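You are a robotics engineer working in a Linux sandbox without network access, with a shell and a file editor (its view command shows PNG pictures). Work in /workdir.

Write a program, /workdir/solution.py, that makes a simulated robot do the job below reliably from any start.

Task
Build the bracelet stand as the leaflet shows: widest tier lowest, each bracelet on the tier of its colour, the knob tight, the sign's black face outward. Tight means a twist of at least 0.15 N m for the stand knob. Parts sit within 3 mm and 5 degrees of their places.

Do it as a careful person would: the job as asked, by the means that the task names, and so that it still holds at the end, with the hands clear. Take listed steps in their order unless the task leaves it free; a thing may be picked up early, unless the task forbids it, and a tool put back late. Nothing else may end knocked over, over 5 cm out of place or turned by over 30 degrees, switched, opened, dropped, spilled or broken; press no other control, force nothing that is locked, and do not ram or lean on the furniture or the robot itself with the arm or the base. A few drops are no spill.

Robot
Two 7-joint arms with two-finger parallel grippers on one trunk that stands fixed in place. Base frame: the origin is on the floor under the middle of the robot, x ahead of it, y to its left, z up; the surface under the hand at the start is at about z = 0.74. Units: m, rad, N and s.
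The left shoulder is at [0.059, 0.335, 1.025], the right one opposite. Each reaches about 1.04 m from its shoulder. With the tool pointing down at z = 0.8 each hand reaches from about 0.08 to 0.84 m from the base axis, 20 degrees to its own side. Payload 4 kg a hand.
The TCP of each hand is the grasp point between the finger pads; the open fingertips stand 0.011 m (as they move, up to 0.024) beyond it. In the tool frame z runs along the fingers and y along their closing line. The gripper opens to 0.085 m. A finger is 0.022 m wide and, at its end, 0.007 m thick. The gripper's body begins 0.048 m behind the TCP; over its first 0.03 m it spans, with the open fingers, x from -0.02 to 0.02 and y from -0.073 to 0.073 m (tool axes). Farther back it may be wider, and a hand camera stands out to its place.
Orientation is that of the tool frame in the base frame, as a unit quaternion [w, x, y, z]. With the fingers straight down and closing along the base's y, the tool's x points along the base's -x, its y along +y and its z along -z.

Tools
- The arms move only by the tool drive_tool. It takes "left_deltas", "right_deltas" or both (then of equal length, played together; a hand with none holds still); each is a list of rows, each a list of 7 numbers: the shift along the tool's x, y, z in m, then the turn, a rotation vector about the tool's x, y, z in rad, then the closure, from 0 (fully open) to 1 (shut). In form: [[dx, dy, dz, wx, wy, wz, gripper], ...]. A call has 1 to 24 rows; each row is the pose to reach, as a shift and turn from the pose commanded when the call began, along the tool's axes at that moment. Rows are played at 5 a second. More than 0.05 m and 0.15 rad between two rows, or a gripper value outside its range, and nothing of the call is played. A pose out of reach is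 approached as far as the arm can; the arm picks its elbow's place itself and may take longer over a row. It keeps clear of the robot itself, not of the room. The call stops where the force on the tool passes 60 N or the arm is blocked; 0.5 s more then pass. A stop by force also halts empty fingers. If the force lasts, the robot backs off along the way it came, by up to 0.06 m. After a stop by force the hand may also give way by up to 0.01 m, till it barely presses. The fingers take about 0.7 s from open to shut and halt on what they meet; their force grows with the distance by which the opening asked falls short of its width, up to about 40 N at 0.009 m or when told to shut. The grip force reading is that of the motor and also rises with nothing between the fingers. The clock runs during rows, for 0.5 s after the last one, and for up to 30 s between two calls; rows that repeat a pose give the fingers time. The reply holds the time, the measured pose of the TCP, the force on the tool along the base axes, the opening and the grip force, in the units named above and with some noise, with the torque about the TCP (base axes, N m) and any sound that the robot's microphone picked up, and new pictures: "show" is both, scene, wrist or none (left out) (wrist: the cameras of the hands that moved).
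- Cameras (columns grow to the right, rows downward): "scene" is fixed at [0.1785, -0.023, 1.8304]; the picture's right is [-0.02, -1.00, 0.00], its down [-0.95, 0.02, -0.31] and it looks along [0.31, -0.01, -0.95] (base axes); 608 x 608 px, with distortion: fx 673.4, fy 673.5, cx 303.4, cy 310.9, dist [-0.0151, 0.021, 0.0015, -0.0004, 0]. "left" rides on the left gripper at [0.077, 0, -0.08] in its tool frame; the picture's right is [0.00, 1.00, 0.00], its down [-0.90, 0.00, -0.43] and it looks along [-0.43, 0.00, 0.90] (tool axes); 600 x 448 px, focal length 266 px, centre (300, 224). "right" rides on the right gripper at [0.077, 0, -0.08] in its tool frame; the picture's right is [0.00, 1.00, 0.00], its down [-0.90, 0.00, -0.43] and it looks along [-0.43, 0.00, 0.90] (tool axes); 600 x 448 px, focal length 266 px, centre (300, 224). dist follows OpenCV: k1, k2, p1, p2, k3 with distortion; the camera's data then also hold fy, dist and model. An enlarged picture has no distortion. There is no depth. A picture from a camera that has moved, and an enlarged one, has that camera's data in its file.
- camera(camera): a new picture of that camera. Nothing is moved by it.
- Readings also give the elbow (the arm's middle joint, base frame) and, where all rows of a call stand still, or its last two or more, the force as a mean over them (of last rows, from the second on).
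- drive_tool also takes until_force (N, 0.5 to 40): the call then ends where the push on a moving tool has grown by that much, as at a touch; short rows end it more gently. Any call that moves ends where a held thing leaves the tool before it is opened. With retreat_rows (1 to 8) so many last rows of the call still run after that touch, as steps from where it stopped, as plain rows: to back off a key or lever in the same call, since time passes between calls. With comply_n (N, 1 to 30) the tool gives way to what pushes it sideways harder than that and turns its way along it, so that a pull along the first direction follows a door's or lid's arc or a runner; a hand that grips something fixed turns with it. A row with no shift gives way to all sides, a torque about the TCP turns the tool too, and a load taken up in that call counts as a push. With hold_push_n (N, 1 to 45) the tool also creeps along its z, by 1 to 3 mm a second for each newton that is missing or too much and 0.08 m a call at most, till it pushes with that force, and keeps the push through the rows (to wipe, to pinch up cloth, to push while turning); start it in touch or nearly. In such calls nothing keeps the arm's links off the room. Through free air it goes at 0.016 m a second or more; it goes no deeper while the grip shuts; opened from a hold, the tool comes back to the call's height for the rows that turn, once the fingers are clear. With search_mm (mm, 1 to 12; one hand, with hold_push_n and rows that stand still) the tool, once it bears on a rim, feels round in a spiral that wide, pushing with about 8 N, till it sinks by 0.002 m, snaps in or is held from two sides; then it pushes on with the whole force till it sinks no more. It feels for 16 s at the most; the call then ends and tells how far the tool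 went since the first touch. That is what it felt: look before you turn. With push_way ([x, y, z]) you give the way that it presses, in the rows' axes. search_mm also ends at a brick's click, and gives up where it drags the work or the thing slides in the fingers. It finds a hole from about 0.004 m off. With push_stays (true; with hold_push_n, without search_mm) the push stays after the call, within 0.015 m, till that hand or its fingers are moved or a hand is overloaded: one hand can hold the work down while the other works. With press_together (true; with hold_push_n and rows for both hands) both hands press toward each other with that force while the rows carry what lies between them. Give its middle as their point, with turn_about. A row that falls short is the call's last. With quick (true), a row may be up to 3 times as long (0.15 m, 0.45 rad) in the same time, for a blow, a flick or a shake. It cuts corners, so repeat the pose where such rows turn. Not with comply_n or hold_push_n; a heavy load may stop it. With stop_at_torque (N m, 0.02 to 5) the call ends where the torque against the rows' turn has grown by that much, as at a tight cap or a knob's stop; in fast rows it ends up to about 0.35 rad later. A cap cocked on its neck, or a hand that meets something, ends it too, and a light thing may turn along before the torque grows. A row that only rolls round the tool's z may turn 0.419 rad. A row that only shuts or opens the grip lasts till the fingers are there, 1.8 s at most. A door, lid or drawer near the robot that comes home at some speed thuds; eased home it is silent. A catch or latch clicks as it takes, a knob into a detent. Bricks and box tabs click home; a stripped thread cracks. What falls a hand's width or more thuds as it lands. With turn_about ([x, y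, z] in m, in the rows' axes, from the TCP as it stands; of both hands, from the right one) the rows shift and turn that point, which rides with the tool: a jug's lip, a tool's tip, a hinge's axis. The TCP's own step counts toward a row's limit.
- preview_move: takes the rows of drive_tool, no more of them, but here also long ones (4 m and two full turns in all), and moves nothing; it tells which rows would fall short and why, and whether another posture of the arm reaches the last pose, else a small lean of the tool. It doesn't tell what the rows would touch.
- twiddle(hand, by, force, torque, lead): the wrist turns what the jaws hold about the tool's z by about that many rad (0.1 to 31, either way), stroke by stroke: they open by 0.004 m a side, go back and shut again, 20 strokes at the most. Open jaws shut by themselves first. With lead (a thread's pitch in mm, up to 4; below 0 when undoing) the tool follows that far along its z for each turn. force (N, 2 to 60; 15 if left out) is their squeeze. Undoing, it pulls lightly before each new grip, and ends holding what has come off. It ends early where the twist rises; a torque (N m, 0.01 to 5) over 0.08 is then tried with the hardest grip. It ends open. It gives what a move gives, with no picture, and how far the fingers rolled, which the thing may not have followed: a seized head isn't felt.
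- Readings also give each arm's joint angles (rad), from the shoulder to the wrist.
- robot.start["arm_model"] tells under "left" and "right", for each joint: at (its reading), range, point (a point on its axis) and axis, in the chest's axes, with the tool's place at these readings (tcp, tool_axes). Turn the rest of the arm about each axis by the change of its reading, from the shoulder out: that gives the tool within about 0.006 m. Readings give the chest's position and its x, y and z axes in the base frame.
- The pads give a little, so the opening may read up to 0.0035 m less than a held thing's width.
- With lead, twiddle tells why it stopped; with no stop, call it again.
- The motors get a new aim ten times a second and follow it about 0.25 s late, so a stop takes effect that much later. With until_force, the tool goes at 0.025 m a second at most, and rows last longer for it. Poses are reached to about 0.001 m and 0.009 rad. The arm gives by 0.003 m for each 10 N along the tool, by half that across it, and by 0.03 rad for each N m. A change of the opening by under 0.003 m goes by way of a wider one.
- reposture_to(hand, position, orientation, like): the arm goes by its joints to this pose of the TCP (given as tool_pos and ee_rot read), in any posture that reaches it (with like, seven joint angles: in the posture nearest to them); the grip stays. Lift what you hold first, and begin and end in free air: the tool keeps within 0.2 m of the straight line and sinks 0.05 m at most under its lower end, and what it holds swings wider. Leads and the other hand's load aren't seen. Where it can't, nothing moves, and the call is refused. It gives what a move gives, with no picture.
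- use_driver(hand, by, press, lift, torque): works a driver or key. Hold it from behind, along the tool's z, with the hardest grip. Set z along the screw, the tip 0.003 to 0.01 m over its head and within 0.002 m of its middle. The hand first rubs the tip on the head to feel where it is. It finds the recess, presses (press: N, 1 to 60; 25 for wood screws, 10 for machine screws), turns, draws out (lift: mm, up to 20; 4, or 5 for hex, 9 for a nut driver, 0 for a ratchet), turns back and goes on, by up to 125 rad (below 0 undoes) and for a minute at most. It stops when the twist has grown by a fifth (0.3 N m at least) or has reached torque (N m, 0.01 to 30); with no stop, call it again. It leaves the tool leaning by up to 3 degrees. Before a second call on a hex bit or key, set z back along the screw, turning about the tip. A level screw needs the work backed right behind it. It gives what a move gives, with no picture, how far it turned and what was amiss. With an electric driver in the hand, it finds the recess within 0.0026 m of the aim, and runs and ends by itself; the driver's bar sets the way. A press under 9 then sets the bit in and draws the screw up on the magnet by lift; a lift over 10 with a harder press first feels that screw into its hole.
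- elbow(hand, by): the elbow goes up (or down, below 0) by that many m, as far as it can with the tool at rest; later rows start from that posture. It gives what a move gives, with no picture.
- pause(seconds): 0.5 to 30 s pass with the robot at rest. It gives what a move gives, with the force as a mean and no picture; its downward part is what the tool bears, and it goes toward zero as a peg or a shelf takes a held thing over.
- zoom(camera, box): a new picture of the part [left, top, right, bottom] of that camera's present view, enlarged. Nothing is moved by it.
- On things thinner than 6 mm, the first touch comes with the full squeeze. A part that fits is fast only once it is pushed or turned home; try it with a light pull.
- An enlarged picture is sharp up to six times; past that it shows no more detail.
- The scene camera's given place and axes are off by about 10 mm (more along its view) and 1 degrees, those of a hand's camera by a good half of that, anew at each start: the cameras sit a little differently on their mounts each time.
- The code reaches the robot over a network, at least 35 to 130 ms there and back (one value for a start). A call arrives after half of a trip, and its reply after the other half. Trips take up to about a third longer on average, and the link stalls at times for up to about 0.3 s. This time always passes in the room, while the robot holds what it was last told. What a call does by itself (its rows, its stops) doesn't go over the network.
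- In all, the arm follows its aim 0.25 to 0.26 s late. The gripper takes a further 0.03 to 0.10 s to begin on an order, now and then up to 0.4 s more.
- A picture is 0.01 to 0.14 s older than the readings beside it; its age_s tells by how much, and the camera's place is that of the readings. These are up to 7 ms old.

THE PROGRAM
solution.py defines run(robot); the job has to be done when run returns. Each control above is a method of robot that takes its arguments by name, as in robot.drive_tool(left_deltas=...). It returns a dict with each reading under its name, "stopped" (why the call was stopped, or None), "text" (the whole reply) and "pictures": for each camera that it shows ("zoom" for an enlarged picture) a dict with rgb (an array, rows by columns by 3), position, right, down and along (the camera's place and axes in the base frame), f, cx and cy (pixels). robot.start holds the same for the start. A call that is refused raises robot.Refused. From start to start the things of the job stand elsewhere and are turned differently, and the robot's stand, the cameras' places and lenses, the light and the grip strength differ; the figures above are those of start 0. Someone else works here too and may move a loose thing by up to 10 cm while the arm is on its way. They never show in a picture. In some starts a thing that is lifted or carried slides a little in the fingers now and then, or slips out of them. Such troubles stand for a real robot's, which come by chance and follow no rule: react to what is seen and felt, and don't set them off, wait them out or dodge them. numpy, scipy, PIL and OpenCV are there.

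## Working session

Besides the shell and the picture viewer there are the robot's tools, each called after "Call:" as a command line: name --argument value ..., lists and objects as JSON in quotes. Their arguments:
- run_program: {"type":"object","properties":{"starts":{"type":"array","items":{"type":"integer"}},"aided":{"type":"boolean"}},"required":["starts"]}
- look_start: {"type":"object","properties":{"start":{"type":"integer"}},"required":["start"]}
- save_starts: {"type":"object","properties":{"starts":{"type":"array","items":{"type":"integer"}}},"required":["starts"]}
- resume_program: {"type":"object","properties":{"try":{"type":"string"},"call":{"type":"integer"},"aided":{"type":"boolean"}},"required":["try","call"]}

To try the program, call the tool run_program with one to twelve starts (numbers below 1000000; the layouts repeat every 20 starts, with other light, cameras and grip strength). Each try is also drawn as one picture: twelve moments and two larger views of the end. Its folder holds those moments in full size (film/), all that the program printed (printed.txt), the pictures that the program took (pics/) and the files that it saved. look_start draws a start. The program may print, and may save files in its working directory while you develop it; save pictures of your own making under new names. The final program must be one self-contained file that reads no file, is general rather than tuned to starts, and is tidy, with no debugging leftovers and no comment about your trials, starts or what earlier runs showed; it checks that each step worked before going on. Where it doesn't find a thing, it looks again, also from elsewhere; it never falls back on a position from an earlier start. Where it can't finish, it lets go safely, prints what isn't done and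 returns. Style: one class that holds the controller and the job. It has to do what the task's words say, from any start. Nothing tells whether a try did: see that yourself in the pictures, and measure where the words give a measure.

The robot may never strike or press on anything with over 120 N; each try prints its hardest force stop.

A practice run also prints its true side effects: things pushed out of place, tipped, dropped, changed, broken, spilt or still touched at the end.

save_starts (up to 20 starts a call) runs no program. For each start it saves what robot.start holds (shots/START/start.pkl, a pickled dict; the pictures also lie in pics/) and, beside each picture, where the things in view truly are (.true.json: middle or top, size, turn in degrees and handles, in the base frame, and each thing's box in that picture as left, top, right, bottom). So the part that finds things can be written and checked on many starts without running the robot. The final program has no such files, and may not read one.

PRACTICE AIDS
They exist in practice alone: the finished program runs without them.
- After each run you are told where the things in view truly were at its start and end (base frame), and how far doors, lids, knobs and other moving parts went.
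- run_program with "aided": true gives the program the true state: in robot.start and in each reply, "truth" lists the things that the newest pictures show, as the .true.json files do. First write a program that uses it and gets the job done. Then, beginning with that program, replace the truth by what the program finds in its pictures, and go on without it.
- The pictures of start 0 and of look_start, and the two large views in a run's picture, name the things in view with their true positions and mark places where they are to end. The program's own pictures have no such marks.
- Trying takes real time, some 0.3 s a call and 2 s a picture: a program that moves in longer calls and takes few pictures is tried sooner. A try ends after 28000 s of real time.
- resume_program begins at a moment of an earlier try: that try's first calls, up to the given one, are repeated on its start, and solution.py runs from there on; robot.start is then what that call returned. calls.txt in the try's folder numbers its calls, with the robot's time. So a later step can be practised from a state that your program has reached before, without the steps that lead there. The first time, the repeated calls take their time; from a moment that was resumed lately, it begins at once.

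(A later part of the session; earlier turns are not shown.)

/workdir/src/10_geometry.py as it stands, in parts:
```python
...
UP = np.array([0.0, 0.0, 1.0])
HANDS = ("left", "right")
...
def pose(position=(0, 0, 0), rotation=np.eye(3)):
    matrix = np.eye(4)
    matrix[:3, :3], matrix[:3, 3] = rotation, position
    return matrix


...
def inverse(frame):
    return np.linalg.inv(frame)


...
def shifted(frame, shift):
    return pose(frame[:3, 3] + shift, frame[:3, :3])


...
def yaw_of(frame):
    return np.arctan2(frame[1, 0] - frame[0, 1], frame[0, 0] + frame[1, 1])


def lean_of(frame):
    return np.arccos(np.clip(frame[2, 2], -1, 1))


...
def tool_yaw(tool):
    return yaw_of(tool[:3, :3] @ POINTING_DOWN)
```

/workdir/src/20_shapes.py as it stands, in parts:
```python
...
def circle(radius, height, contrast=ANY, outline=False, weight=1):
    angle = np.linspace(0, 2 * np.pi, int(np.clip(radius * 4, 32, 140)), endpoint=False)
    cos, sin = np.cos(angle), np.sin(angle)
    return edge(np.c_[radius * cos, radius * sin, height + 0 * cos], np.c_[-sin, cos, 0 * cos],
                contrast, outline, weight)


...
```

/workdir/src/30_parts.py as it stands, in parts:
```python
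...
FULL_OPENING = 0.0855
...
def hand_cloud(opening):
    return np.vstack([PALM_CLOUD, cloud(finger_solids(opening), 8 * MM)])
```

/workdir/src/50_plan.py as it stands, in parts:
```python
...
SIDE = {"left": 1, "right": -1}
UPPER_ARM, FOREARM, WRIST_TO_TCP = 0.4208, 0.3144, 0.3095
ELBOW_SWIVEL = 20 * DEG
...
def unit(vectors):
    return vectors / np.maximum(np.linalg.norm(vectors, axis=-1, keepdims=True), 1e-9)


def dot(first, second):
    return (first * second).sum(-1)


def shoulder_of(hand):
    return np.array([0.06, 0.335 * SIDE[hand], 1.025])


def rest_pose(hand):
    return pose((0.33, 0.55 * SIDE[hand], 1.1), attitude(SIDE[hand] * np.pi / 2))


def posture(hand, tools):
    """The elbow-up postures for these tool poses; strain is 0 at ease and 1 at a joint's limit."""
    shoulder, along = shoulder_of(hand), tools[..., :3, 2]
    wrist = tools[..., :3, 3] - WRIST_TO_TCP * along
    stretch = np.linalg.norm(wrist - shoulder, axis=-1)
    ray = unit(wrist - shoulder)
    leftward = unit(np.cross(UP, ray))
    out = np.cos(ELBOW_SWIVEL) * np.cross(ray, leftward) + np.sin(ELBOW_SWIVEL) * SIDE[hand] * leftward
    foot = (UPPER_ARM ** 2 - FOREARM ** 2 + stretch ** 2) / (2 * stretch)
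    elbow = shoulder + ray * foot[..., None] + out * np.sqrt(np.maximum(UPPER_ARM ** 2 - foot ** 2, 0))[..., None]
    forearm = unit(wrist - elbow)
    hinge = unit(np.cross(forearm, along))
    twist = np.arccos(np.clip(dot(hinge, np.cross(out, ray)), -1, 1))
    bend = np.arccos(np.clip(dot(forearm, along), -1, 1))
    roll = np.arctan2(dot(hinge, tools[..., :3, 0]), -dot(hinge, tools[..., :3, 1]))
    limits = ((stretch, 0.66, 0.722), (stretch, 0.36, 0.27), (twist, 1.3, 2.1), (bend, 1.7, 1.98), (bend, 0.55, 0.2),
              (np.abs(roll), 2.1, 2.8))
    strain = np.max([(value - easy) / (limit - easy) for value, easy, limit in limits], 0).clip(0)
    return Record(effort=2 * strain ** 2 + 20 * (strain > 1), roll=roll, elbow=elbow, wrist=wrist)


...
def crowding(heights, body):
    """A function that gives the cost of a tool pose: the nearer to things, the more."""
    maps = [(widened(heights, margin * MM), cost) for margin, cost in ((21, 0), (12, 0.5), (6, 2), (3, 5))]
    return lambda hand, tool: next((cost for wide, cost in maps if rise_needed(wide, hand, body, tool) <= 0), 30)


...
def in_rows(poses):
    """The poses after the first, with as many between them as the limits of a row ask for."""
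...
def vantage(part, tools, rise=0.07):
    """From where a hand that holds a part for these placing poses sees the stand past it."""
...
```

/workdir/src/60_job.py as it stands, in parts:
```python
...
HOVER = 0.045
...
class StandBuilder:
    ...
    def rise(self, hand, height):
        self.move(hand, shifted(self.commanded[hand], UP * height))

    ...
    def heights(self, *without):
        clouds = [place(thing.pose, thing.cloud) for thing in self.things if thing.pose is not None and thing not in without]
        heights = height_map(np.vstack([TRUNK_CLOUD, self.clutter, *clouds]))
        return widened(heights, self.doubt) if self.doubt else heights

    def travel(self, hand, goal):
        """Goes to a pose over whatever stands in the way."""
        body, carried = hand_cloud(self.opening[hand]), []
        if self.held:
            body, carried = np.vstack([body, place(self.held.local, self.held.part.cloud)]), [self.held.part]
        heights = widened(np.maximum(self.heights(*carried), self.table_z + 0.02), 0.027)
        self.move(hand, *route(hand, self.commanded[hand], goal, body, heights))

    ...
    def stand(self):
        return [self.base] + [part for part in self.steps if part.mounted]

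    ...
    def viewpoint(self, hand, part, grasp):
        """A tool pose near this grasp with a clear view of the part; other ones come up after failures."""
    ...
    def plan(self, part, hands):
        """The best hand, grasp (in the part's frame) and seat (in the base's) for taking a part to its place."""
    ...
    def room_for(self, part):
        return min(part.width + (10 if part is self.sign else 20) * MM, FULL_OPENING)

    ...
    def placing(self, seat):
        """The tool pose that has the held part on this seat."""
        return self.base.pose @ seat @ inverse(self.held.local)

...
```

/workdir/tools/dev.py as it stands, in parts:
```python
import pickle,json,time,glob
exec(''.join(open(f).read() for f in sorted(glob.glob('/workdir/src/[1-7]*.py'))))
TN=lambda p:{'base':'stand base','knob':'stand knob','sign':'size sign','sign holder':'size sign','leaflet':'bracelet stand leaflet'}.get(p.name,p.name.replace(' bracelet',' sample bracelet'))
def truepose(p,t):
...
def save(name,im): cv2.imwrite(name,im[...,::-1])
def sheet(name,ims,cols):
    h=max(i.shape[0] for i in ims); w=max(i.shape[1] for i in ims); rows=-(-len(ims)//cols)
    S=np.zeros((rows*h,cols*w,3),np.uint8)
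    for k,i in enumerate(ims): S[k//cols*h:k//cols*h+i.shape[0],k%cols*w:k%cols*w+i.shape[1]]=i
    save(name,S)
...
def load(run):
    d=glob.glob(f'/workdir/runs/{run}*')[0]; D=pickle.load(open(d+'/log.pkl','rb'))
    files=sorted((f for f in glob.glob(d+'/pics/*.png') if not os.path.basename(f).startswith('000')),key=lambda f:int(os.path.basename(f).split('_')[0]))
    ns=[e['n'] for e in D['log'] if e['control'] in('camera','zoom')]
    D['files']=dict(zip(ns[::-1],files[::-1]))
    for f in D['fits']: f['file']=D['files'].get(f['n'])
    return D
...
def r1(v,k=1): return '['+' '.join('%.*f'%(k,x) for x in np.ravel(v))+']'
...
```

```bash
cd /workdir && cat > tools/plancheck.py <<'E'
exec(open('/workdir/tools/dev.py').read())
import sys
class Fake:
    def __init__(s,i): s.start=pickle.load(open(f'/workdir/shots/{i}/start.pkl','rb'))
def truth(i):
    T={}
    for c in ('scene','left','right'):
        for t in json.load(open(f'/workdir/shots/{i}/pics/000_{c}.true.json'))['things']: T[t['name']]=t
    return T
class B(StandBuilder):
    def move(s,h,*p):
        rows=np.array(in_rows([s.commanded[h],*p])); e=posture(h,rows).effort
        s.worst=max(s.worst,e.max()); s.legs.append('%.1f'%e.max()); s.commanded[h]=p[-1]
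for i in map(int,sys.argv[1].split(',')) if len(sys.argv)>1 else range(20):
    b=B(Fake(i)); T=truth(i); b.doubt=0
    for t in b.things:
        if TN(t) in T: t.pose=truepose(t,T[TN(t)])
    if b.base.pose is None: print(i,'no base'); continue
    out=[]
    for p in b.steps:
        if p.pose is not None and (len(sys.argv)<3 or p.kind in sys.argv[2]):
            b.worst=0; b.legs=[]
            for h in HANDS: b.commanded[h]=rest_pose(h); b.opening[h]=FULL_OPENING
            h,g,seat=b.plan(p,HANDS)
            v=b.viewpoint(h,p,p.pose@g); b.travel(h,v)
            _,g,seat=b.plan(p,[h]); b.opening[h]=b.room_for(p)
            b.travel(h,shifted(p.pose@g,UP*HOVER)); b.move(h,p.pose@g)
            ct=crowding(b.heights(p,b.holder) if p is b.sign else b.heights(p),hand_cloud(b.opening[h]))(h,p.pose@g)
            cv=crowding(b.heights(),hand_cloud(FULL_OPENING))(h,v)
            b.held=Record(part=p,local=inverse(g)); b.rise(h,0.03)
            b.travel(h,vantage(p,b.placing(seat))); b.move(h,b.placing(seat))
            cp=crowding(b.heights(p,*([b.base] if p is b.sign else b.stand())),hand_cloud(b.opening[h]))(h,b.placing(seat))
            b.held=None
            if b.worst>0.8 or max(ct,cv,cp)>0.6 or p is b.sign or abs(yaw_of(seat))>0.01 and p.kind=='bracelet':
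                out.append('%s %s yaw %.0f lean %.0f seat %.0f legs %s crowd v%s t%s p%s view %.0f/%.0f'%(p.name,h,np.degrees(tool_yaw(p.pose@g)),180-np.degrees(lean_of(g)),np.degrees(yaw_of(seat)),' '.join(b.legs),cv,ct,cp,np.degrees(tool_yaw(v)),180-np.degrees(lean_of(v))))
        p.pose=b.base.pose@p.seat; p.mounted=True
    print(i,'\n   '.join(out),flush=True)
E
time (python3 tools/plancheck.py 0,1,2,3,4,5,6,7,8,9 > /tmp/p1.txt 2>&1 & python3 tools/plancheck.py 10,11,12,13,14,15,16,17,18,19 > /tmp/p2.txt 2>&1; wait); cat /tmp/p1.txt /tmp/p2.txt
```

```text
0 sign right yaw -90 lean 55 seat 0 legs 0.0 0.4 0.0 0.0 1.5 23.8 crowd v0 t0 p2 view 0/20
1 sign left yaw 90 lean 55 seat 0 legs 0.6 0.5 0.1 0.1 1.4 23.7 crowd v0 t0 p2 view 0/0
2 purple tier right yaw -127 lean 12 seat -90 legs 0.1 1.8 0.1 0.1 0.1 0.0 crowd v0 t0 p0 view 120/17
   sign left yaw 90 lean 60 seat 0 legs 0.5 0.5 0.6 0.5 1.7 23.5 crowd v0.5 t0 p2 view 0/0
3 sign left yaw 90 lean 60 seat 0 legs 0.0 0.0 0.0 0.0 0.6 1.6 crowd v0 t0 p2 view 105/40
4 sign right yaw -90 lean 50 seat 0 legs 0.0 0.0 0.2 0.1 23.6 1.6 crowd v0 t0 p5 view -15/0
5 knob right yaw -86 lean 0 seat 90 legs 0.0 1.2 1.0 1.0 1.4 0.0 crowd v0 t0 p0 view -105/17
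   sign right yaw -90 lean 50 seat 0 legs 0.5 0.8 0.0 0.0 0.4 2.0 crowd v0 t0 p5 view -45/20
6 purple tier right yaw -146 lean 12 seat 90 legs 0.1 1.3 0.1 0.1 0.1 0.0 crowd v0 t0 p0 view 120/17
   sign left yaw -90 lean 50 seat 0 legs 0.7 1.2 0.9 1.0 1.5 23.7 crowd v0 t0 p5 view -60/20
7 sign right yaw -90 lean 50 seat 0 legs 0.0 0.0 0.2 0.1 1.7 23.4 crowd v0 t0 p5 view -15/0
8 knob right yaw -159 lean 0 seat 120 legs 0.0 0.0 0.0 0.0 0.0 0.0 crowd v0 t2 p0 view -75/17
   sign right yaw -90 lean 55 seat 0 legs 0.1 0.6 0.1 0.0 1.8 24.3 crowd v0 t0 p2 view -15/0
9 sign right yaw -90 lean 50 seat 0 legs 0.0 0.0 0.2 0.1 1.3 23.9 crowd v0 t0 p5 view -15/0
10 sign left yaw 90 lean 50 seat 0 legs 0.0 0.4 0.0 0.0 0.5 22.3 crowd v0.5 t0 p5 view 30/0
11 yellow bracelet left yaw -12 lean 12 seat 0 legs 0.0 0.9 0.1 0.1 0.2 0.0 crowd v0 t0 p0 view 60/17
   sign left yaw 90 lean 65 seat 0 legs 0.0 0.8 1.1 0.9 23.9 22.8 crowd v0 t0 p2 view 15/0
12 sign right yaw -90 lean 65 seat 0 legs 0.0 0.8 1.1 0.9 23.9 23.6 crowd v0 t0 p2 view -15/0
13 sign left yaw 90 lean 50 seat 0 legs 0.3 0.3 0.2 0.1 0.9 23.4 crowd v0 t0 p5 view 0/0
14 sign left yaw 90 lean 55 seat 0 legs 1.3 1.3 0.0 0.0 0.5 1.8 crowd v0 t0 p2 view 0/0
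15 sign left yaw 90 lean 55 seat 0 legs 0.4 0.4 0.1 0.1 1.1 23.0 crowd v0.5 t0 p2 view 0/0
16 purple tier right yaw -135 lean 12 seat 180 legs 0.1 1.3 0.0 0.0 0.0 0.0 crowd v0 t0 p0 view 120/17
   sign left yaw 90 lean 50 seat 0 legs 0.5 0.5 0.2 0.1 1.3 24.1 crowd v0 t0 p5 view 0/0
17 sign right yaw -90 lean 55 seat 0 legs 1.1 1.2 0.0 0.0 0.4 1.2 crowd v0.5 t2 p5 view -45/20
18 pink tier left yaw 108 lean 12 seat 90 legs 0.5 23.2 0.3 0.3 0.4 0.0 crowd v0 t0 p0 view -120/17
   sign left yaw 90 lean 65 seat 0 legs 0.2 0.8 1.1 0.9 24.4 22.2 crowd v0 t0 p2 view 0/0
19 knob left yaw 118 lean 0 seat -135 legs 0.0 22.4 1.6 1.6 23.2 0.0 crowd v0 t0.5 p0 view 135/17
   sign right yaw -90 lean 55 seat 0 legs 0.0 0.1 0.1 0.1 0.2 0.9 crowd v0.5 t0.5 p2 view -105/40
real	5m48.219s
user	10m42.695s
sys	0m3.531s
```

```bash
cd /workdir && ls runs && cat > /tmp/a.py <<'E'
exec(open('/workdir/tools/dev.py').read())
def tool(e,h):
    w,x,y,z=e['reply'][h+'_ee_rot']; return pose(e['reply'][h+'_tool_pos'],Rotation.from_quat([x,y,z,w]).as_matrix())
def swivel(h,e):
    T=tool(e,h); sh=shoulder_of(h); w=T[:3,3]-WRIST_TO_TCP*T[:3,2]; ray=unit(w-sh); l=unit(np.cross(UP,ray)); el=np.array(e['reply'][h+'_elbow'])-sh
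    return np.degrees(np.arctan2(el@l*SIDE[h],el@np.cross(ray,l)))
for r in ('008','010','011'):
  try: D=load(r)
  except Exception as x: print(r,x); continue
  for e in D['log']:
    if e['control']=='drive_tool':
        h='left' if 'left_deltas' in e['args'] else 'right'; T=tool(e,h)
        if 180-np.degrees(lean_of(T))>35: P=posture(h,T); print(r,e['n'],h,r1(T[:3,3],3),'yaw %.0f lean %.0f'%(np.degrees(tool_yaw(T)),180-np.degrees(lean_of(T))),r1(e['reply'][h+'_joint angles'],2),'sw %.0f eff %.1f roll %.2f'%(swivel(h,e),P.effort,P.roll))
E
python3 /tmp/a.py | awk 'NR%3==0' | head -30
```

```text
002_start1
003_start0
004_start0
005_start0
006_start1
007_start0
008_start0
009_start0
010_start0
011_start0
012_start2
012_start3
011 620 left [0.658 0.058 0.813] yaw 90 lean 50 [-0.40 1.39 -1.15 1.22 0.34 0.81 1.34] sw 66 eff 0.0 roll -1.99
011 623 left [0.659 0.060 0.790] yaw 90 lean 50 [-0.39 1.43 -1.14 1.22 0.35 0.79 1.36] sw 65 eff 0.0 roll -2.01
011 629 left [0.391 -0.029 0.881] yaw 90 lean 50 [-0.36 0.96 -1.11 2.14 0.24 0.06 1.00] sw 48 eff 1.1 roll -2.62
011 634 left [0.392 -0.029 0.814] yaw 91 lean 50 [-0.28 1.10 -0.96 2.16 0.31 -0.09 1.05] sw 48 eff 23.5 roll -3.03
011 640 left [0.394 -0.027 0.815] yaw 91 lean 50 [-0.29 1.09 -0.96 2.16 0.32 -0.09 1.04] sw 48 eff 23.6 roll -3.04
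011 643 left [0.392 -0.025 0.797] yaw 91 lean 58 [-0.40 1.31 -1.00 2.17 0.46 -0.15 1.12] sw 57 eff 23.6 roll 3.05
011 647 left [0.390 -0.029 0.815] yaw 90 lean 50 [-0.28 1.09 -0.96 2.16 0.34 -0.08 1.02] sw 47 eff 23.5 roll -3.03
011 651 left [0.392 -0.027 0.818] yaw 91 lean 50 [-0.30 1.09 -0.97 2.16 0.35 -0.08 1.01] sw 48 eff 23.4 roll -3.01
011 654 left [0.392 -0.026 0.813] yaw 91 lean 50 [-0.29 1.10 -0.96 2.16 0.36 -0.09 1.01] sw 48 eff 23.6 roll -3.03
011 658 left [0.391 -0.030 0.814] yaw 91 lean 50 [-0.28 1.10 -0.96 2.16 0.36 -0.10 1.00] sw 48 eff 23.6 roll -3.04
011 661 left [0.392 -0.033 0.808] yaw 91 lean 50 [-0.26 1.10 -0.94 2.16 0.36 -0.12 1.00] sw 48 eff 24.0 roll -3.09
011 665 left [0.393 -0.028 0.815] yaw 91 lean 50 [-0.29 1.10 -0.96 2.16 0.38 -0.09 0.99] sw 48 eff 23.6 roll -3.03
011 670 left [0.392 -0.028 0.805] yaw 91 lean 50 [-0.28 1.12 -0.94 2.16 0.39 -0.12 0.99] sw 47 eff 24.0 roll -3.09
011 674 left [0.393 -0.025 0.849] yaw 90 lean 55 [-0.39 1.12 -1.07 2.18 0.42 -0.06 0.98] sw 54 eff 23.2 roll -2.98
```

```bash
cd /workdir && cat > /tmp/a.py <<'E'
exec(open('/workdir/tools/dev.py').read())
def tool(e,h):
    w,x,y,z=e['reply'][h+'_ee_rot']; return pose(e['reply'][h+'_tool_pos'],Rotation.from_quat([x,y,z,w]).as_matrix())
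R=[]
for r in ('008','011','012_start2','012_start3'):
  D=load(r)
  for e in D['log']:
    if e['control']=='drive_tool' and len(e['args'].get('left_deltas') or e['args'].get('right_deltas'))>3:
        h='left' if 'left_deltas' in e['args'] else 'right'; T=tool(e,h)
        sh=shoulder_of(h); w=T[:3,3]-WRIST_TO_TCP*T[:3,2]; ray=unit(w-sh); l=unit(np.cross(UP,ray)); el=np.array(e['reply'][h+'_elbow'])-sh; up=np.cross(ray,l)
        sw=np.degrees(np.arctan2(el@l*SIDE[h],el@up)); pl=np.degrees(np.arctan2(-T[:3,2]@l*SIDE[h],-T[:3,2]@up))
        R.append([sw,pl,np.linalg.norm(w-sh),np.degrees(np.arctan2(ray[1]*SIDE[h],ray[0])),posture(h,T).roll*SIDE[h],*e['reply'][h+'_joint angles']])
R=np.array(R); print(len(R))
import matplotlib; matplotlib.use('Agg'); import matplotlib.pyplot as plt
f,ax=plt.subplots(2,3,figsize=(15,9)); ax=ax.ravel()
for a,k,n in zip(ax,(1,2,3,4),('plane','stretch','bearing','roll')): a.scatter(R[:,k],R[:,0],s=5,c=R[:,4]); a.set_xlabel(n)
ax[4].scatter(R[:,4],R[:,11],s=5,c=R[:,10]); ax[4].set_xlabel('roll vs j7'); ax[5].scatter(R[:,7],R[:,9],s=5,c=R[:,4]); ax[5].set_xlabel('j3 vs j5')
plt.tight_layout(); plt.savefig('/tmp/a.png',dpi=75)
E
python3 /tmp/a.py
```

```text
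420Traceback (most recent call last):
  File "/tmp/a.py", line 14, in <module>
    import matplotlib; matplotlib.use('Agg'); import matplotlib.pyplot as plt
    ^^^^^^^^^^^^^^^^^
ModuleNotFoundError: No module named 'matplotlib'
```

```bash
cd /workdir && cat >> tools/dev.py <<'E'
def scatter(x,y,c=None,name='',size=380):
    im=np.full((size,size,3),255,np.uint8); x,y=np.array(x,float),np.array(y,float)
    X=30+(x-x.min())/(np.ptp(x)+1e-9)*(size-40); Y=size-25-(y-y.min())/(np.ptp(y)+1e-9)*(size-50)
    C=cv2.applyColorMap(np.uint8((c-c.min())/(np.ptp(c)+1e-9)*255)[:,None],cv2.COLORMAP_JET)[:,0,::-1] if c is not None else np.zeros((len(x),3))
    for a,b,k in zip(X,Y,C): cv2.circle(im,(int(a),int(b)),2,tuple(int(v) for v in k),-1)
    cv2.putText(im,'%s x %.2f..%.2f y %.2f..%.2f'%(name,x.min(),x.max(),y.min(),y.max()),(3,14),0,0.4,(0,0,0),1); return im
E
sed -i '/matplotlib/,$d' /tmp/a.py; cat >> /tmp/a.py <<'E'
np.save('/tmp/R.npy',R)
sheet('/tmp/a.png',[scatter(R[:,k],R[:,0],R[:,4],n) for k,n in zip((1,2,3,4),('plane','stretch','bearing','roll'))]+[scatter(R[:,4],R[:,11],R[:,10],'roll/j7'),scatter(R[:,7],R[:,9],R[:,4],'j3/j5')],3)
E
python3 /tmp/a.py
```

```text
420
```

View /tmp/a.png

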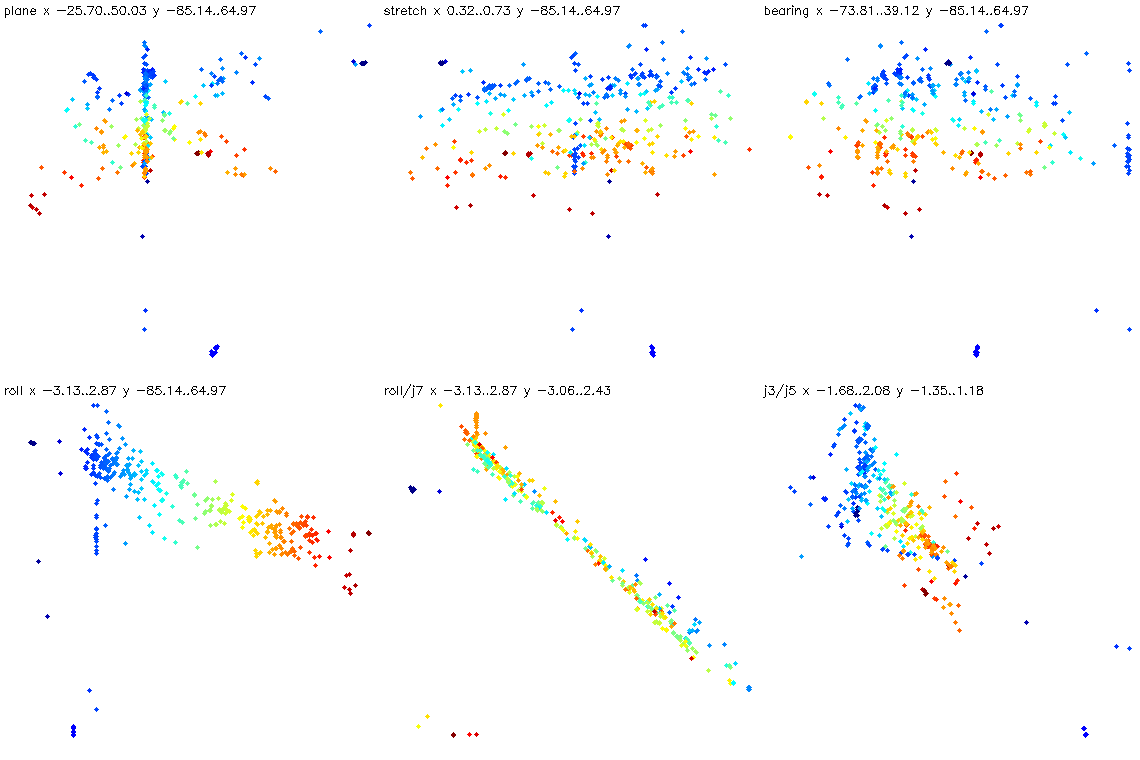

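```bash
cd /workdir && cat > tools/ed.py <<'E'
def sub(f,a,b):
    f='/workdir/src/'+{'G':'10_geometry','S':'20_shapes','T':'30_parts','V':'40_vision','P':'50_plan','J':'60_job','D':'90_dev'}[f]+'.py'
    s=open(f).read(); assert s.count(a)==1,(f,a,s.count(a)); open(f,'w').write(s.replace(a,b))
E
python3 - <<'E'
exec(open('/workdir/tools/ed.py').read())
sub('P','''    out = np.cos(ELBOW_SWIVEL) * np.cross(ray, leftward) + np.sin(ELBOW_SWIVEL) * SIDE[hand] * leftward
''','''    swivel = (ELBOW_SWIVEL * SIDE[hand] - 0.9 * dot(along, leftward))[..., None]
    out = np.cos(swivel) * np.cross(ray, leftward) + np.sin(swivel) * leftward
''')
sub('P','''    hinge = unit(np.cross(forearm, along))
    twist = np.arccos(np.clip(dot(hinge, np.cross(out, ray)), -1, 1))
''','''    elbow_axis, bent = np.cross(out, ray), np.cross(forearm, along)
    hinge = unit(bent * np.sign(dot(bent, elbow_axis))[..., None] + 0.3 * elbow_axis)
    twist = np.arccos(np.clip(dot(hinge, elbow_axis), -1, 1))
''')
sub('P','''(twist, 1.3, 2.1), (bend, 1.7, 1.98), (bend, 0.55, 0.2),
              (np.abs(roll), 2.1, 2.8))''','''(twist, 0.8, 1.2), (bend, 1.7, 1.98),
              (np.abs(roll), 2.2, 2.9))''')
E
cat > /tmp/a.py <<'E'
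exec(open('/workdir/tools/dev.py').read())
def tool(e,h):
    w,x,y,z=e['reply'][h+'_ee_rot']; return pose(e['reply'][h+'_tool_pos'],Rotation.from_quat([x,y,z,w]).as_matrix())
R=[]
for r in ('008','011','012_start2','012_start3'):
  D=load(r)
  for e in D['log']:
    if e['control']=='drive_tool' and len(e['args'].get('left_deltas') or e['args'].get('right_deltas'))>3:
        h='left' if 'left_deltas' in e['args'] else 'right'; T=tool(e,h); P=posture(h,T); q=e['reply'][h+'_joint angles']
        R.append([P.roll*SIDE[h],q[6],180-np.degrees(lean_of(T)),P.effort,np.linalg.norm(P.elbow-e['reply'][h+'_elbow'])])
        if abs(P.roll*SIDE[h]+q[6])>0.5 or P.effort>1.5: print(r,e['n'],h,r1(T[:3,3],2),'%.0f'%np.degrees(tool_yaw(T)),r1(R[-1],2),r1(q,1))
R=np.array(R); print(np.percentile(np.abs(R[:,0]+R[:,1]),[50,90,99]),np.percentile(R[:,4],[50,90,99])); print(R[R[:,2]>35].round(2)[::3])
E
python3 /tmp/a.py
```

```text
008 25 left [0.53 0.17 0.89] -120 [1.51 -0.96 19.97 0.00 0.16] [0.2 0.7 0.1 1.4 -0.4 1.2 -1.0]
008 49 right [0.40 -0.22 0.89] 100 [1.88 -0.99 19.96 0.00 0.21] [0.2 0.4 0.2 2.1 -0.6 0.9 -1.0]
008 59 left [0.40 0.22 0.85] 50 [-1.29 0.77 16.92 0.01 0.11] [-0.1 0.6 -0.9 2.2 1.0 0.9 0.8]
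008 116 left [0.42 0.30 0.85] -80 [2.04 -1.45 17.11 0.00 0.12] [-0.5 0.5 -0.4 2.1 -0.2 0.6 -1.4]
008 122 left [0.43 0.26 0.82] 61 [-1.45 0.93 0.11 0.00 0.13] [-0.5 0.8 -1.1 2.0 1.0 0.9 0.9]
008 127 left [0.43 0.26 0.77] 62 [-1.40 0.83 0.11 0.00 0.12] [-0.5 0.9 -1.0 2.1 1.1 0.8 0.8]
011 586 right [0.48 -0.06 0.99] 39 [-3.00 -2.92 1.49 22.61 0.11] [0.7 0.5 0.3 1.4 -0.1 1.2 -2.9]
011 599 right [0.47 -0.06 0.98] 31 [-2.86 -2.75 0.94 1.77 0.20] [1.1 0.6 0.9 1.5 -0.5 1.3 -2.7]
011 605 right [0.38 -0.51 1.09] -72 [-2.09 -3.06 0.11 0.00 0.34] [0.5 0.7 1.9 1.6 -0.7 1.8 -3.1]
011 606 right [0.32 -0.55 1.10] -90 [-1.97 -3.06 0.16 0.00 0.38] [0.3 0.8 2.1 1.6 -0.7 1.9 -3.1]
011 638 left [0.39 -0.03 0.80] 91 [-1.71 1.06 49.94 0.01 0.05] [-0.3 1.1 -0.9 2.2 0.3 -0.1 1.1]
011 642 left [0.39 -0.03 0.81] 90 [-1.73 1.04 49.94 0.01 0.05] [-0.3 1.1 -1.0 2.2 0.3 -0.1 1.0]
011 648 left [0.39 -0.03 0.81] 90 [-1.73 1.03 49.65 0.01 0.05] [-0.3 1.1 -1.0 2.2 0.3 -0.1 1.0]
011 656 left [0.39 -0.03 0.80] 91 [-1.73 1.03 49.94 0.00 0.05] [-0.3 1.1 -0.9 2.2 0.4 -0.1 1.0]
011 661 left [0.39 -0.03 0.81] 91 [-1.70 1.00 49.94 0.01 0.05] [-0.3 1.1 -0.9 2.2 0.4 -0.1 1.0]
011 670 left [0.39 -0.03 0.80] 91 [-1.73 0.99 50.01 0.01 0.05] [-0.3 1.1 -0.9 2.2 0.4 -0.1 1.0]
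012_start2 29 left [0.52 -0.12 1.10] -120 [1.91 -1.78 19.88 22.52 0.03] [0.6 0.9 -0.1 0.3 -0.3 1.9 -1.8]
012_start2 51 right [0.33 -0.14 0.89] 140 [1.47 -0.78 19.83 0.00 0.18] [0.3 0.4 0.0 2.0 -0.4 1.0 -0.8]
012_start2 54 right [0.34 -0.14 1.10] 140 [1.51 -1.01 19.91 0.00 0.15] [0.4 0.2 0.0 1.6 -0.3 1.6 -1.0]
012_start2 119 right [0.42 -0.12 0.88] 14 [-2.32 1.81 16.07 0.06 0.09] [-0.2 0.6 -1.1 2.1 1.1 0.8 1.8]
012_start2 210 left [0.25 -0.04 0.80] -164 [1.76 -1.22 0.23 0.00 0.12] [1.2 0.6 0.2 1.9 -0.2 0.6 -1.2]
012_start2 214 left [0.25 -0.04 0.76] -164 [1.79 -1.19 0.23 0.00 0.12] [1.2 0.7 0.1 2.0 -0.2 0.5 -1.2]
012_start2 291 left [0.51 0.25 0.85] -0 [-2.42 1.88 16.91 0.20 0.09] [-0.4 0.7 -1.0 2.0 1.2 0.7 1.9]
012_start2 298 left [0.48 0.32 0.85] 20 [-2.13 1.61 17.07 0.01 0.07] [-0.5 0.6 -0.9 2.2 1.2 0.6 1.6]
012_start2 426 left [0.53 0.17 0.93] -56 [2.74 -2.19 19.72 1.21 0.13] [0.0 0.4 -0.2 1.8 -0.2 0.7 -2.2]
012_start2 427 left [0.53 0.16 0.86] -50 [2.95 -2.28 20.12 22.28 0.12] [0.1 0.5 -0.2 1.9 -0.3 0.4 -2.3]
012_start2 431 left [0.54 0.16 0.85] 24 [-2.25 -3.06 22.23 0.01 0.34] [0.7 1.3 1.6 1.2 -1.3 2.0 -3.1]
012_start2 432 left [0.54 0.16 0.85] 25 [-2.24 -3.06 22.23 0.01 0.34] [0.7 1.3 1.6 1.2 -1.3 2.0 -3.1]
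012_start2 433 left [0.54 0.16 0.87] 25 [-2.24 -3.06 22.26 0.01 0.34] [0.7 1.3 1.6 1.2 -1.3 2.1 -3.1]
012_start2 438 left [0.53 0.17 0.93] -56 [2.75 -2.19 19.63 1.23 0.13] [0.0 0.4 -0.2 1.8 -0.3 0.7 -2.2]
012_start2 439 left [0.53 0.16 0.86] -50 [2.95 -2.31 19.82 22.29 0.12] [0.1 0.5 -0.2 1.9 -0.2 0.4 -2.3]
012_start2 443 left [0.54 0.16 0.85] 25 [-2.24 -3.06 22.10 0.01 0.34] [0.7 1.3 1.6 1.2 -1.3 2.0 -3.1]
012_start2 444 left [0.54 0.16 0.85] 25 [-2.24 -3.06 22.70 0.01 0.34] [0.7 1.3 1.6 1.2 -1.3 2.0 -3.1]
012_start2 445 left [0.54 0.16 0.87] 25 [-2.24 -3.06 22.50 0.01 0.34] [0.7 1.3 1.6 1.2 -1.3 2.0 -3.1]
012_start2 450 left [0.53 0.17 0.93] -56 [2.74 -2.20 19.61 1.21 0.12] [0.0 0.4 -0.2 1.8 -0.2 0.7 -2.2]
012_start2 451 left [0.53 0.16 0.86] -50 [2.94 -2.28 20.09 22.26 0.12] [0.1 0.5 -0.2 1.9 -0.3 0.4 -2.3]
012_start2 455 left [0.54 0.16 0.85] 24 [-2.25 -3.06 22.28 0.01 0.34] [0.7 1.3 1.6 1.2 -1.3 2.1 -3.1]
012_start2 456 left [0.54 0.16 0.85] 25 [-2.24 -3.06 22.52 0.01 0.35] [0.7 1.3 1.6 1.2 -1.3 2.1 -3.1]
012_start2 457 left [0.54 0.16 0.87] 25 [-2.24 -3.06 22.52 0.01 0.34] [0.7 1.3 1.6 1.2 -1.3 2.1 -3.1]
012_start2 462 left [0.53 0.17 0.93] -56 [2.75 -2.19 19.63 1.23 0.13] [0.0 0.4 -0.2 1.8 -0.3 0.7 -2.2]
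012_start2 463 left [0.53 0.16 0.86] -50 [2.94 -2.30 19.88 22.26 0.12] [0.1 0.5 -0.2 1.9 -0.3 0.4 -2.3]
012_start2 467 left [0.54 0.16 0.85] 24 [-2.24 -3.06 22.00 0.01 0.34] [0.7 1.3 1.6 1.2 -1.3 2.0 -3.1]
012_start2 468 left [0.54 0.16 0.85] 25 [-2.24 -3.06 22.74 0.01 0.34] [0.7 1.3 1.6 1.2 -1.3 2.1 -3.1]
012_start2 469 left [0.54 0.16 0.87] 25 [-2.24 -3.06 22.14 0.01 0.34] [0.7 1.3 1.6 1.2 -1.3 2.0 -3.1]
012_start3 51 right [0.40 -0.27 0.89] 100 [1.74 -0.91 19.71 0.00 0.20] [-0.0 0.4 0.1 2.1 -0.5 0.9 -0.9]
012_start3 54 right [0.40 -0.27 1.10] 100 [1.77 -1.21 19.85 0.00 0.17] [0.0 0.1 0.2 1.6 -0.4 1.5 -1.2]
012_start3 60 left [0.45 0.20 0.85] 20 [-1.81 1.27 17.05 0.00 0.11] [-0.1 0.6 -0.9 2.1 1.1 0.8 1.3]
012_start3 114 right [0.49 -0.25 0.85] -10 [-2.19 1.65 16.86 0.00 0.09] [-0.4 0.6 -0.9 2.1 1.2 0.7 1.6]
[0.19479317 0.52632407 5.30306109] [0.05808034 0.12078295 0.3437233 ]
[[-1.480e+00  1.390e+00  3.887e+01  0.000e+00  3.000e-02]
 [-6.600e-01  8.600e-01  4.994e+01  0.000e+00  5.000e-02]
 [-1.730e+00  1.040e+00  4.994e+01  1.000e-02  5.000e-02]
 [-1.700e+00  1.000e+00  4.994e+01  1.000e-02  5.000e-02]]
```

```bash
cd /workdir && time (python3 tools/plancheck.py 0,1,2,3,4,5,6,7,8,9,10,11,12,13 sign,knob > /tmp/p1.txt 2>&1 & (python3 tools/plancheck.py 14,15,16,17 sign,knob;  python3 tools/plancheck.py 18,19) > /tmp/p2.txt 2>&1; wait); cat /tmp/p1.txt /tmp/p2.txt
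```

```text
0 sign left yaw 90 lean 55 seat 0 legs 0.0 0.6 0.0 0.0 0.0 0.0 crowd v0 t0 p2 view 0/20
1 sign left yaw 90 lean 55 seat 0 legs 0.4 0.4 0.0 0.0 0.0 0.0 crowd v0 t0 p2 view 0/0
2 sign left yaw 90 lean 60 seat 0 legs 0.3 0.3 0.0 0.0 0.1 0.0 crowd v0.5 t0 p2 view 0/0
3 sign left yaw 90 lean 60 seat 0 legs 0.0 0.0 0.0 0.0 0.0 0.0 crowd v0 t0 p2 view 120/40
4 sign right yaw -90 lean 55 seat 0 legs 0.0 0.0 0.0 0.0 22.8 0.5 crowd v0 t0 p2 view -30/20
5 knob right yaw -86 lean 0 seat 90 legs 0.0 1.2 1.0 1.0 1.4 0.0 crowd v0 t0 p0 view -105/17
   sign left yaw 90 lean 65 seat 0 legs 0.4 0.4 0.0 0.0 0.0 0.0 crowd v0 t0 p2 view 0/0
6 sign left yaw -90 lean 55 seat 0 legs 0.1 1.0 1.1 1.1 1.0 0.8 crowd v0 t0 p2 view -165/40
7 sign left yaw 90 lean 55 seat 0 legs 0.0 0.0 0.0 0.0 0.6 0.7 crowd v0 t0 p2 view 45/0
8 knob right yaw -159 lean 0 seat 120 legs 0.0 0.0 0.0 0.0 0.0 0.0 crowd v0 t2 p0 view -75/17
   sign left yaw 90 lean 55 seat 0 legs 0.0 0.0 0.0 0.0 0.1 0.2 crowd v0 t0 p2 view 45/0
9 sign left yaw 90 lean 65 seat 0 legs 0.0 0.6 0.0 0.0 0.4 0.3 crowd v0 t0.5 p2 view 0/0
10 sign left yaw 90 lean 65 seat 0 legs 0.0 0.7 0.0 0.0 0.0 0.0 crowd v0.5 t0 p2 view 30/0
11 sign left yaw 90 lean 65 seat 0 legs 0.0 0.0 0.0 0.0 0.4 0.4 crowd v0 t0 p2 view 15/0
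12 sign left yaw 90 lean 50 seat 0 legs 0.0 0.0 0.0 0.0 1.3 1.5 crowd v0 t0 p5 view 60/20
13 sign left yaw 90 lean 65 seat 0 legs 0.2 0.2 0.0 0.0 0.2 0.1 crowd v0 t0 p2 view 0/0
14 sign left yaw 90 lean 55 seat 0 legs 0.0 0.0 0.0 0.0 0.0 0.0 crowd v0 t0 p2 view 135/40
15 sign left yaw 90 lean 55 seat 0 legs 0.2 0.4 0.0 0.0 0.0 0.0 crowd v0.5 t0 p2 view 0/0
16 sign left yaw 90 lean 65 seat 0 legs 0.3 0.3 0.0 0.0 0.7 0.5 crowd v0 t0 p2 view 0/0
17 sign left yaw 90 lean 50 seat 0 legs 0.4 0.4 0.0 0.0 0.0 0.0 crowd v0 t0 p2 view 0/0
18 pink tier left yaw 108 lean 12 seat 90 legs 0.5 23.2 0.3 0.3 0.4 0.0 crowd v0 t0 p0 view -120/17
   sign left yaw 90 lean 55 seat 0 legs 0.1 0.1 0.0 0.0 1.0 1.0 crowd v0 t0 p2 view 0/0
19 knob left yaw 118 lean 0 seat -135 legs 0.0 22.4 1.6 1.6 23.2 0.0 crowd v0 t0.5 p0 view 135/17
   sign left yaw 90 lean 60 seat 0 legs 0.0 0.0 0.0 0.0 0.0 0.0 crowd v0 t0 p2 view 120/40
real	1m35.631s
user	2m48.842s
sys	0m2.288s
```

```bash
cd /workdir && sed -i "s/s.worst=max(s.worst,e.max());/s.worst=max(s.worst,e.max()); e.max()>20 and print('  leg',*['%s y%.0f l%.0f st%.2f r%.1f e%.0f;'%(r1(T[:3,3],2),np.degrees(tool_yaw(T)),180-np.degrees(lean_of(T)),np.linalg.norm(posture(h,T).wrist-shoulder_of(h)),posture(h,T).roll,posture(h,T).effort) for T in rows[::2]],sep='\\\\n     ');/" tools/plancheck.py && (python3 tools/plancheck.py 4 sign > /tmp/p1.txt; python3 tools/plancheck.py 19 knob >> /tmp/p1.txt ) & cd /workdir; sleep 1; python3 tools/plancheck.py 18 tier > /tmp/p2.txt; wait; cat /tmp/p1.txt /tmp/p2.txt
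```

```text
  leg
     [0.56 -0.06 0.83] y-90 l55 st0.50 r1.4 e0;
     [0.56 -0.06 0.83] y-93 l52 st0.48 r1.3 e0;
     [0.55 -0.06 0.84] y-99 l46 st0.46 r1.1 e0;
     [0.55 -0.06 0.86] y-106 l39 st0.45 r0.8 e0;
     [0.55 -0.06 0.87] y-112 l33 st0.46 r0.5 e0;
     [0.55 -0.06 0.87] y-118 l27 st0.47 r0.3 e0;
     [0.54 -0.06 0.87] y-124 l20 st0.48 r0.2 e0;
     [0.54 -0.06 0.86] y-130 l14 st0.50 r0.1 e0;
     [0.54 -0.06 0.86] y-137 l8 st0.53 r-0.0 e0;
     [0.53 -0.06 0.86] y-143 l2 st0.56 r-0.1 e0;
     [0.53 -0.06 0.86] y-152 l0 st0.56 r-0.3 e0;
     [0.52 -0.06 0.86] y-164 l0 st0.56 r-0.5 e0;
     [0.52 -0.06 0.86] y-177 l0 st0.55 r-0.7 e0;
     [0.51 -0.06 0.86] y171 l0 st0.55 r-1.0 e0;
     [0.51 -0.06 0.90] y158 l0 st0.56 r-1.2 e0;
     [0.50 -0.06 0.92] y146 l0 st0.56 r-1.4 e0;
     [0.50 -0.06 0.94] y140 l4 st0.56 r-1.5 e0;
     [0.50 -0.06 0.94] y133 l11 st0.55 r-1.7 e0;
     [0.49 -0.06 0.95] y127 l17 st0.56 r-1.8 e0;
     [0.49 -0.06 0.95] y121 l23 st0.57 r-2.0 e0;
     [0.49 -0.06 0.95] y115 l30 st0.58 r-2.1 e0;
     [0.49 -0.06 0.95] y109 l36 st0.60 r-2.2 e0;
     [0.48 -0.06 0.96] y102 l42 st0.63 r-2.3 e0;
     [0.48 -0.06 0.97] y96 l49 st0.66 r-2.3 e1;
     [0.48 -0.06 0.97] y90 l55 st0.68 r-2.4 e23;
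     [0.48 -0.06 0.94] y90 l55 st0.68 r-2.4 e22;
     [0.48 -0.06 0.88] y90 l55 st0.67 r-2.5 e1;
4 sign right yaw -90 lean 55 seat 0 legs 0.0 0.0 0.0 0.0 22.8 0.5 crowd v0 t0 p2 view -30/20
  leg
     [0.70 0.05 0.95] y135 l17 st0.66 r-0.2 e0;
     [0.71 0.05 0.91] y126 l8 st0.70 r-0.4 e1;
     [0.71 0.04 0.87] y118 l0 st0.73 r-0.6 e22;
     [0.71 0.04 0.84] y118 l0 st0.72 r-0.6 e22;
  leg
     [0.71 0.04 0.83] y118 l0 st0.72 r-0.6 e2;
     [0.71 0.04 0.90] y118 l0 st0.74 r-0.6 e23;
     [0.71 0.05 0.92] y117 l0 st0.74 r-0.7 e23;
     [0.70 0.05 0.94] y115 l0 st0.73 r-0.7 e23;
     [0.67 0.07 0.98] y113 l0 st0.72 r-0.7 e2;
     [0.63 0.10 1.03] y111 l0 st0.69 r-0.7 e0;
     [0.59 0.11 1.06] y110 l0 st0.67 r-0.7 e0;
     [0.55 0.13 1.06] y109 l0 st0.63 r-0.6 e0;
19 knob left yaw 118 lean 0 seat -135 legs 0.0 22.4 1.6 1.6 23.2 0.0 crowd v0 t0.5 p0 view 135/17
  leg
     [0.32 -0.33 0.85] y-120 l17 st0.68 r2.3 e0;
     [0.32 -0.34 0.85] y-132 l12 st0.70 r2.1 e1;
     [0.32 -0.34 0.85] y-144 l7 st0.72 r1.9 e22;
     [0.32 -0.34 0.84] y-156 l2 st0.73 r1.7 e23;
     [0.31 -0.34 0.84] y-168 l0 st0.73 r1.5 e23;
     [0.31 -0.34 0.84] y-180 l0 st0.73 r1.3 e23;
     [0.31 -0.35 0.84] y168 l0 st0.73 r1.0 e23;
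     [0.31 -0.35 0.83] y156 l0 st0.74 r0.8 e23;
     [0.30 -0.35 0.83] y144 l1 st0.73 r0.6 e23;
     [0.30 -0.36 0.83] y132 l5 st0.72 r0.5 e2;
     [0.30 -0.36 0.83] y120 l8 st0.70 r0.3 e1;
     [0.30 -0.37 0.82] y108 l12 st0.69 r0.1 e0;
18 pink tier left yaw 108 lean 12 seat 90 legs 0.5 23.2 0.3 0.3 0.4 0.0 crowd v0 t0 p0 view -120/17
```

```bash
cd /workdir && cat > /tmp/a.py <<'E'
exec(open('/workdir/tools/dev.py').read())
D=load('012_start2')
for e in D['log']:
    if 400<=e['n']<=417:
        r=e['reply']; print(e['n'],e['control'],r1(np.array(r['right_tool_pos'])*1e3),r1(r['right_joint angles'][6],2),r['right_grip_width'],r1(r['right_force']),r1(r['right_ft_torque'],2),r['stopped'],[ (t['name'][:6],t['centre'][2],t['yaw']) for t in (r.get('truth') or []) if 'knob' in t['name']])
E
python3 /tmp/a.py
```

```text
400 drive_tool [453.1 55.6 991.9] [1.27] 0.0276 [0.2 0.5 -0.4] [0.02 -0.01 0.01] None [('stand ', 0.974, -16.0)]
401 drive_tool [453.4 55.7 986.1] [1.27] 0.0276 [1.0 0.7 0.2] [-0.03 -0.03 0.01] stopped in row 5 (right hand): the force on the tool changed by as much as was asked; the commanded pose now lies on the row's line, as far along as the tool got [('stand ', 0.968, -16.0)]
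402 drive_tool [453.3 56.3 981.5] [1.29] 0.0276 [-0.4 -0.8 8.4] [-0.07 0.16 -0.03] None [('stand ', 0.965, -14.0)]
403 drive_tool [454.0 57.0 981.4] [-0.04] 0.0276 [0.0 -1.2 5.4] [-0.05 0.06 0.01] None [('stand ', 0.965, -101.0)]
404 drive_tool [454.1 57.1 981.6] [-0.04] 0.0276 [1.0 -0.8 1.0] [0.05 0.02 0.04] stopped in row 3 (right hand): the force on the tool changed by as much as was asked; the commanded pose now lies on the row's line, as far along as the tool got [('stand ', 0.965, -101.0)]
405 drive_tool [453.2 57.1 981.8] [-0.05] 0.0396 [-0.7 0.1 -0.9] [0.01 0.04 0.00] None [('stand ', 0.965, -101.0)]
406 drive_tool [454.3 55.0 981.7] [-0.04] 0.0396 [0.2 0.7 -0.7] [-0.01 -0.01 0.00] None [('stand ', 0.965, -101.0)]
407 twiddle [453.5 54.6 979.0] [-2.96] 0.0416 [-1.1 -0.2 0.3] [-0.03 -0.02 -0.01] None [('stand ', 0.961, 70.0)]
408 twiddle [452.4 54.1 978.7] [-3.06] 0.0416 [0.0 -0.3 -0.5] [0.01 0.02 0.02] None [('stand ', 0.958, -118.0)]
409 twiddle [453.1 54.6 979.1] [-1.17] 0.0416 [0.1 0.5 -0.4] [0.00 0.02 -0.03] the twist at the wrist rose to the torque asked for [('stand ', 0.957, -49.0)]
410 drive_tool [453.2 54.8 979.2] [-1.17] 0.0277 [0.1 0.8 1.0] [-0.02 0.03 0.00] None [('stand ', 0.957, -49.0)]
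411 drive_tool [453.0 54.6 979.2] [-0.89] 0.0277 [0.7 0.0 0.2] [0.01 -0.01 -0.02] None [('stand ', 0.957, -31.0)]
412 drive_tool [453.2 54.9 979.2] [-1.11] 0.0277 [0.2 0.5 -0.3] [-0.04 0.01 0.03] None [('stand ', 0.957, -44.0)]
413 drive_tool [453.3 54.9 979.2] [-0.95] 0.0277 [0.4 -0.6 0.7] [-0.01 -0.04 0.01] None [('stand ', 0.957, -35.0)]
414 drive_tool [453.3 54.9 979.2] [-1.04] 0.0277 [-0.1 -0.4 0.5] [0.01 0.03 -0.03] None [('stand ', 0.957, -40.0)]
415 drive_tool [453.2 55.0 979.2] [-1.02] 0.0277 [0.1 0.0 -0.6] [0.00 0.00 0.00] None [('stand ', 0.957, -39.0)]
416 drive_tool [453.2 55.0 979.2] [-1.02] 0.0483 [-0.5 -0.1 -0.4] [0.00 0.00 0.02] None [('stand ', 0.957, -39.0)]
417 drive_tool [453.0 54.1 1029.7] [-1.02] 0.0483 [0.7 0.1 -1.1] [0.00 -0.02 0.03] None [('stand ', 0.957, -39.0)]
```

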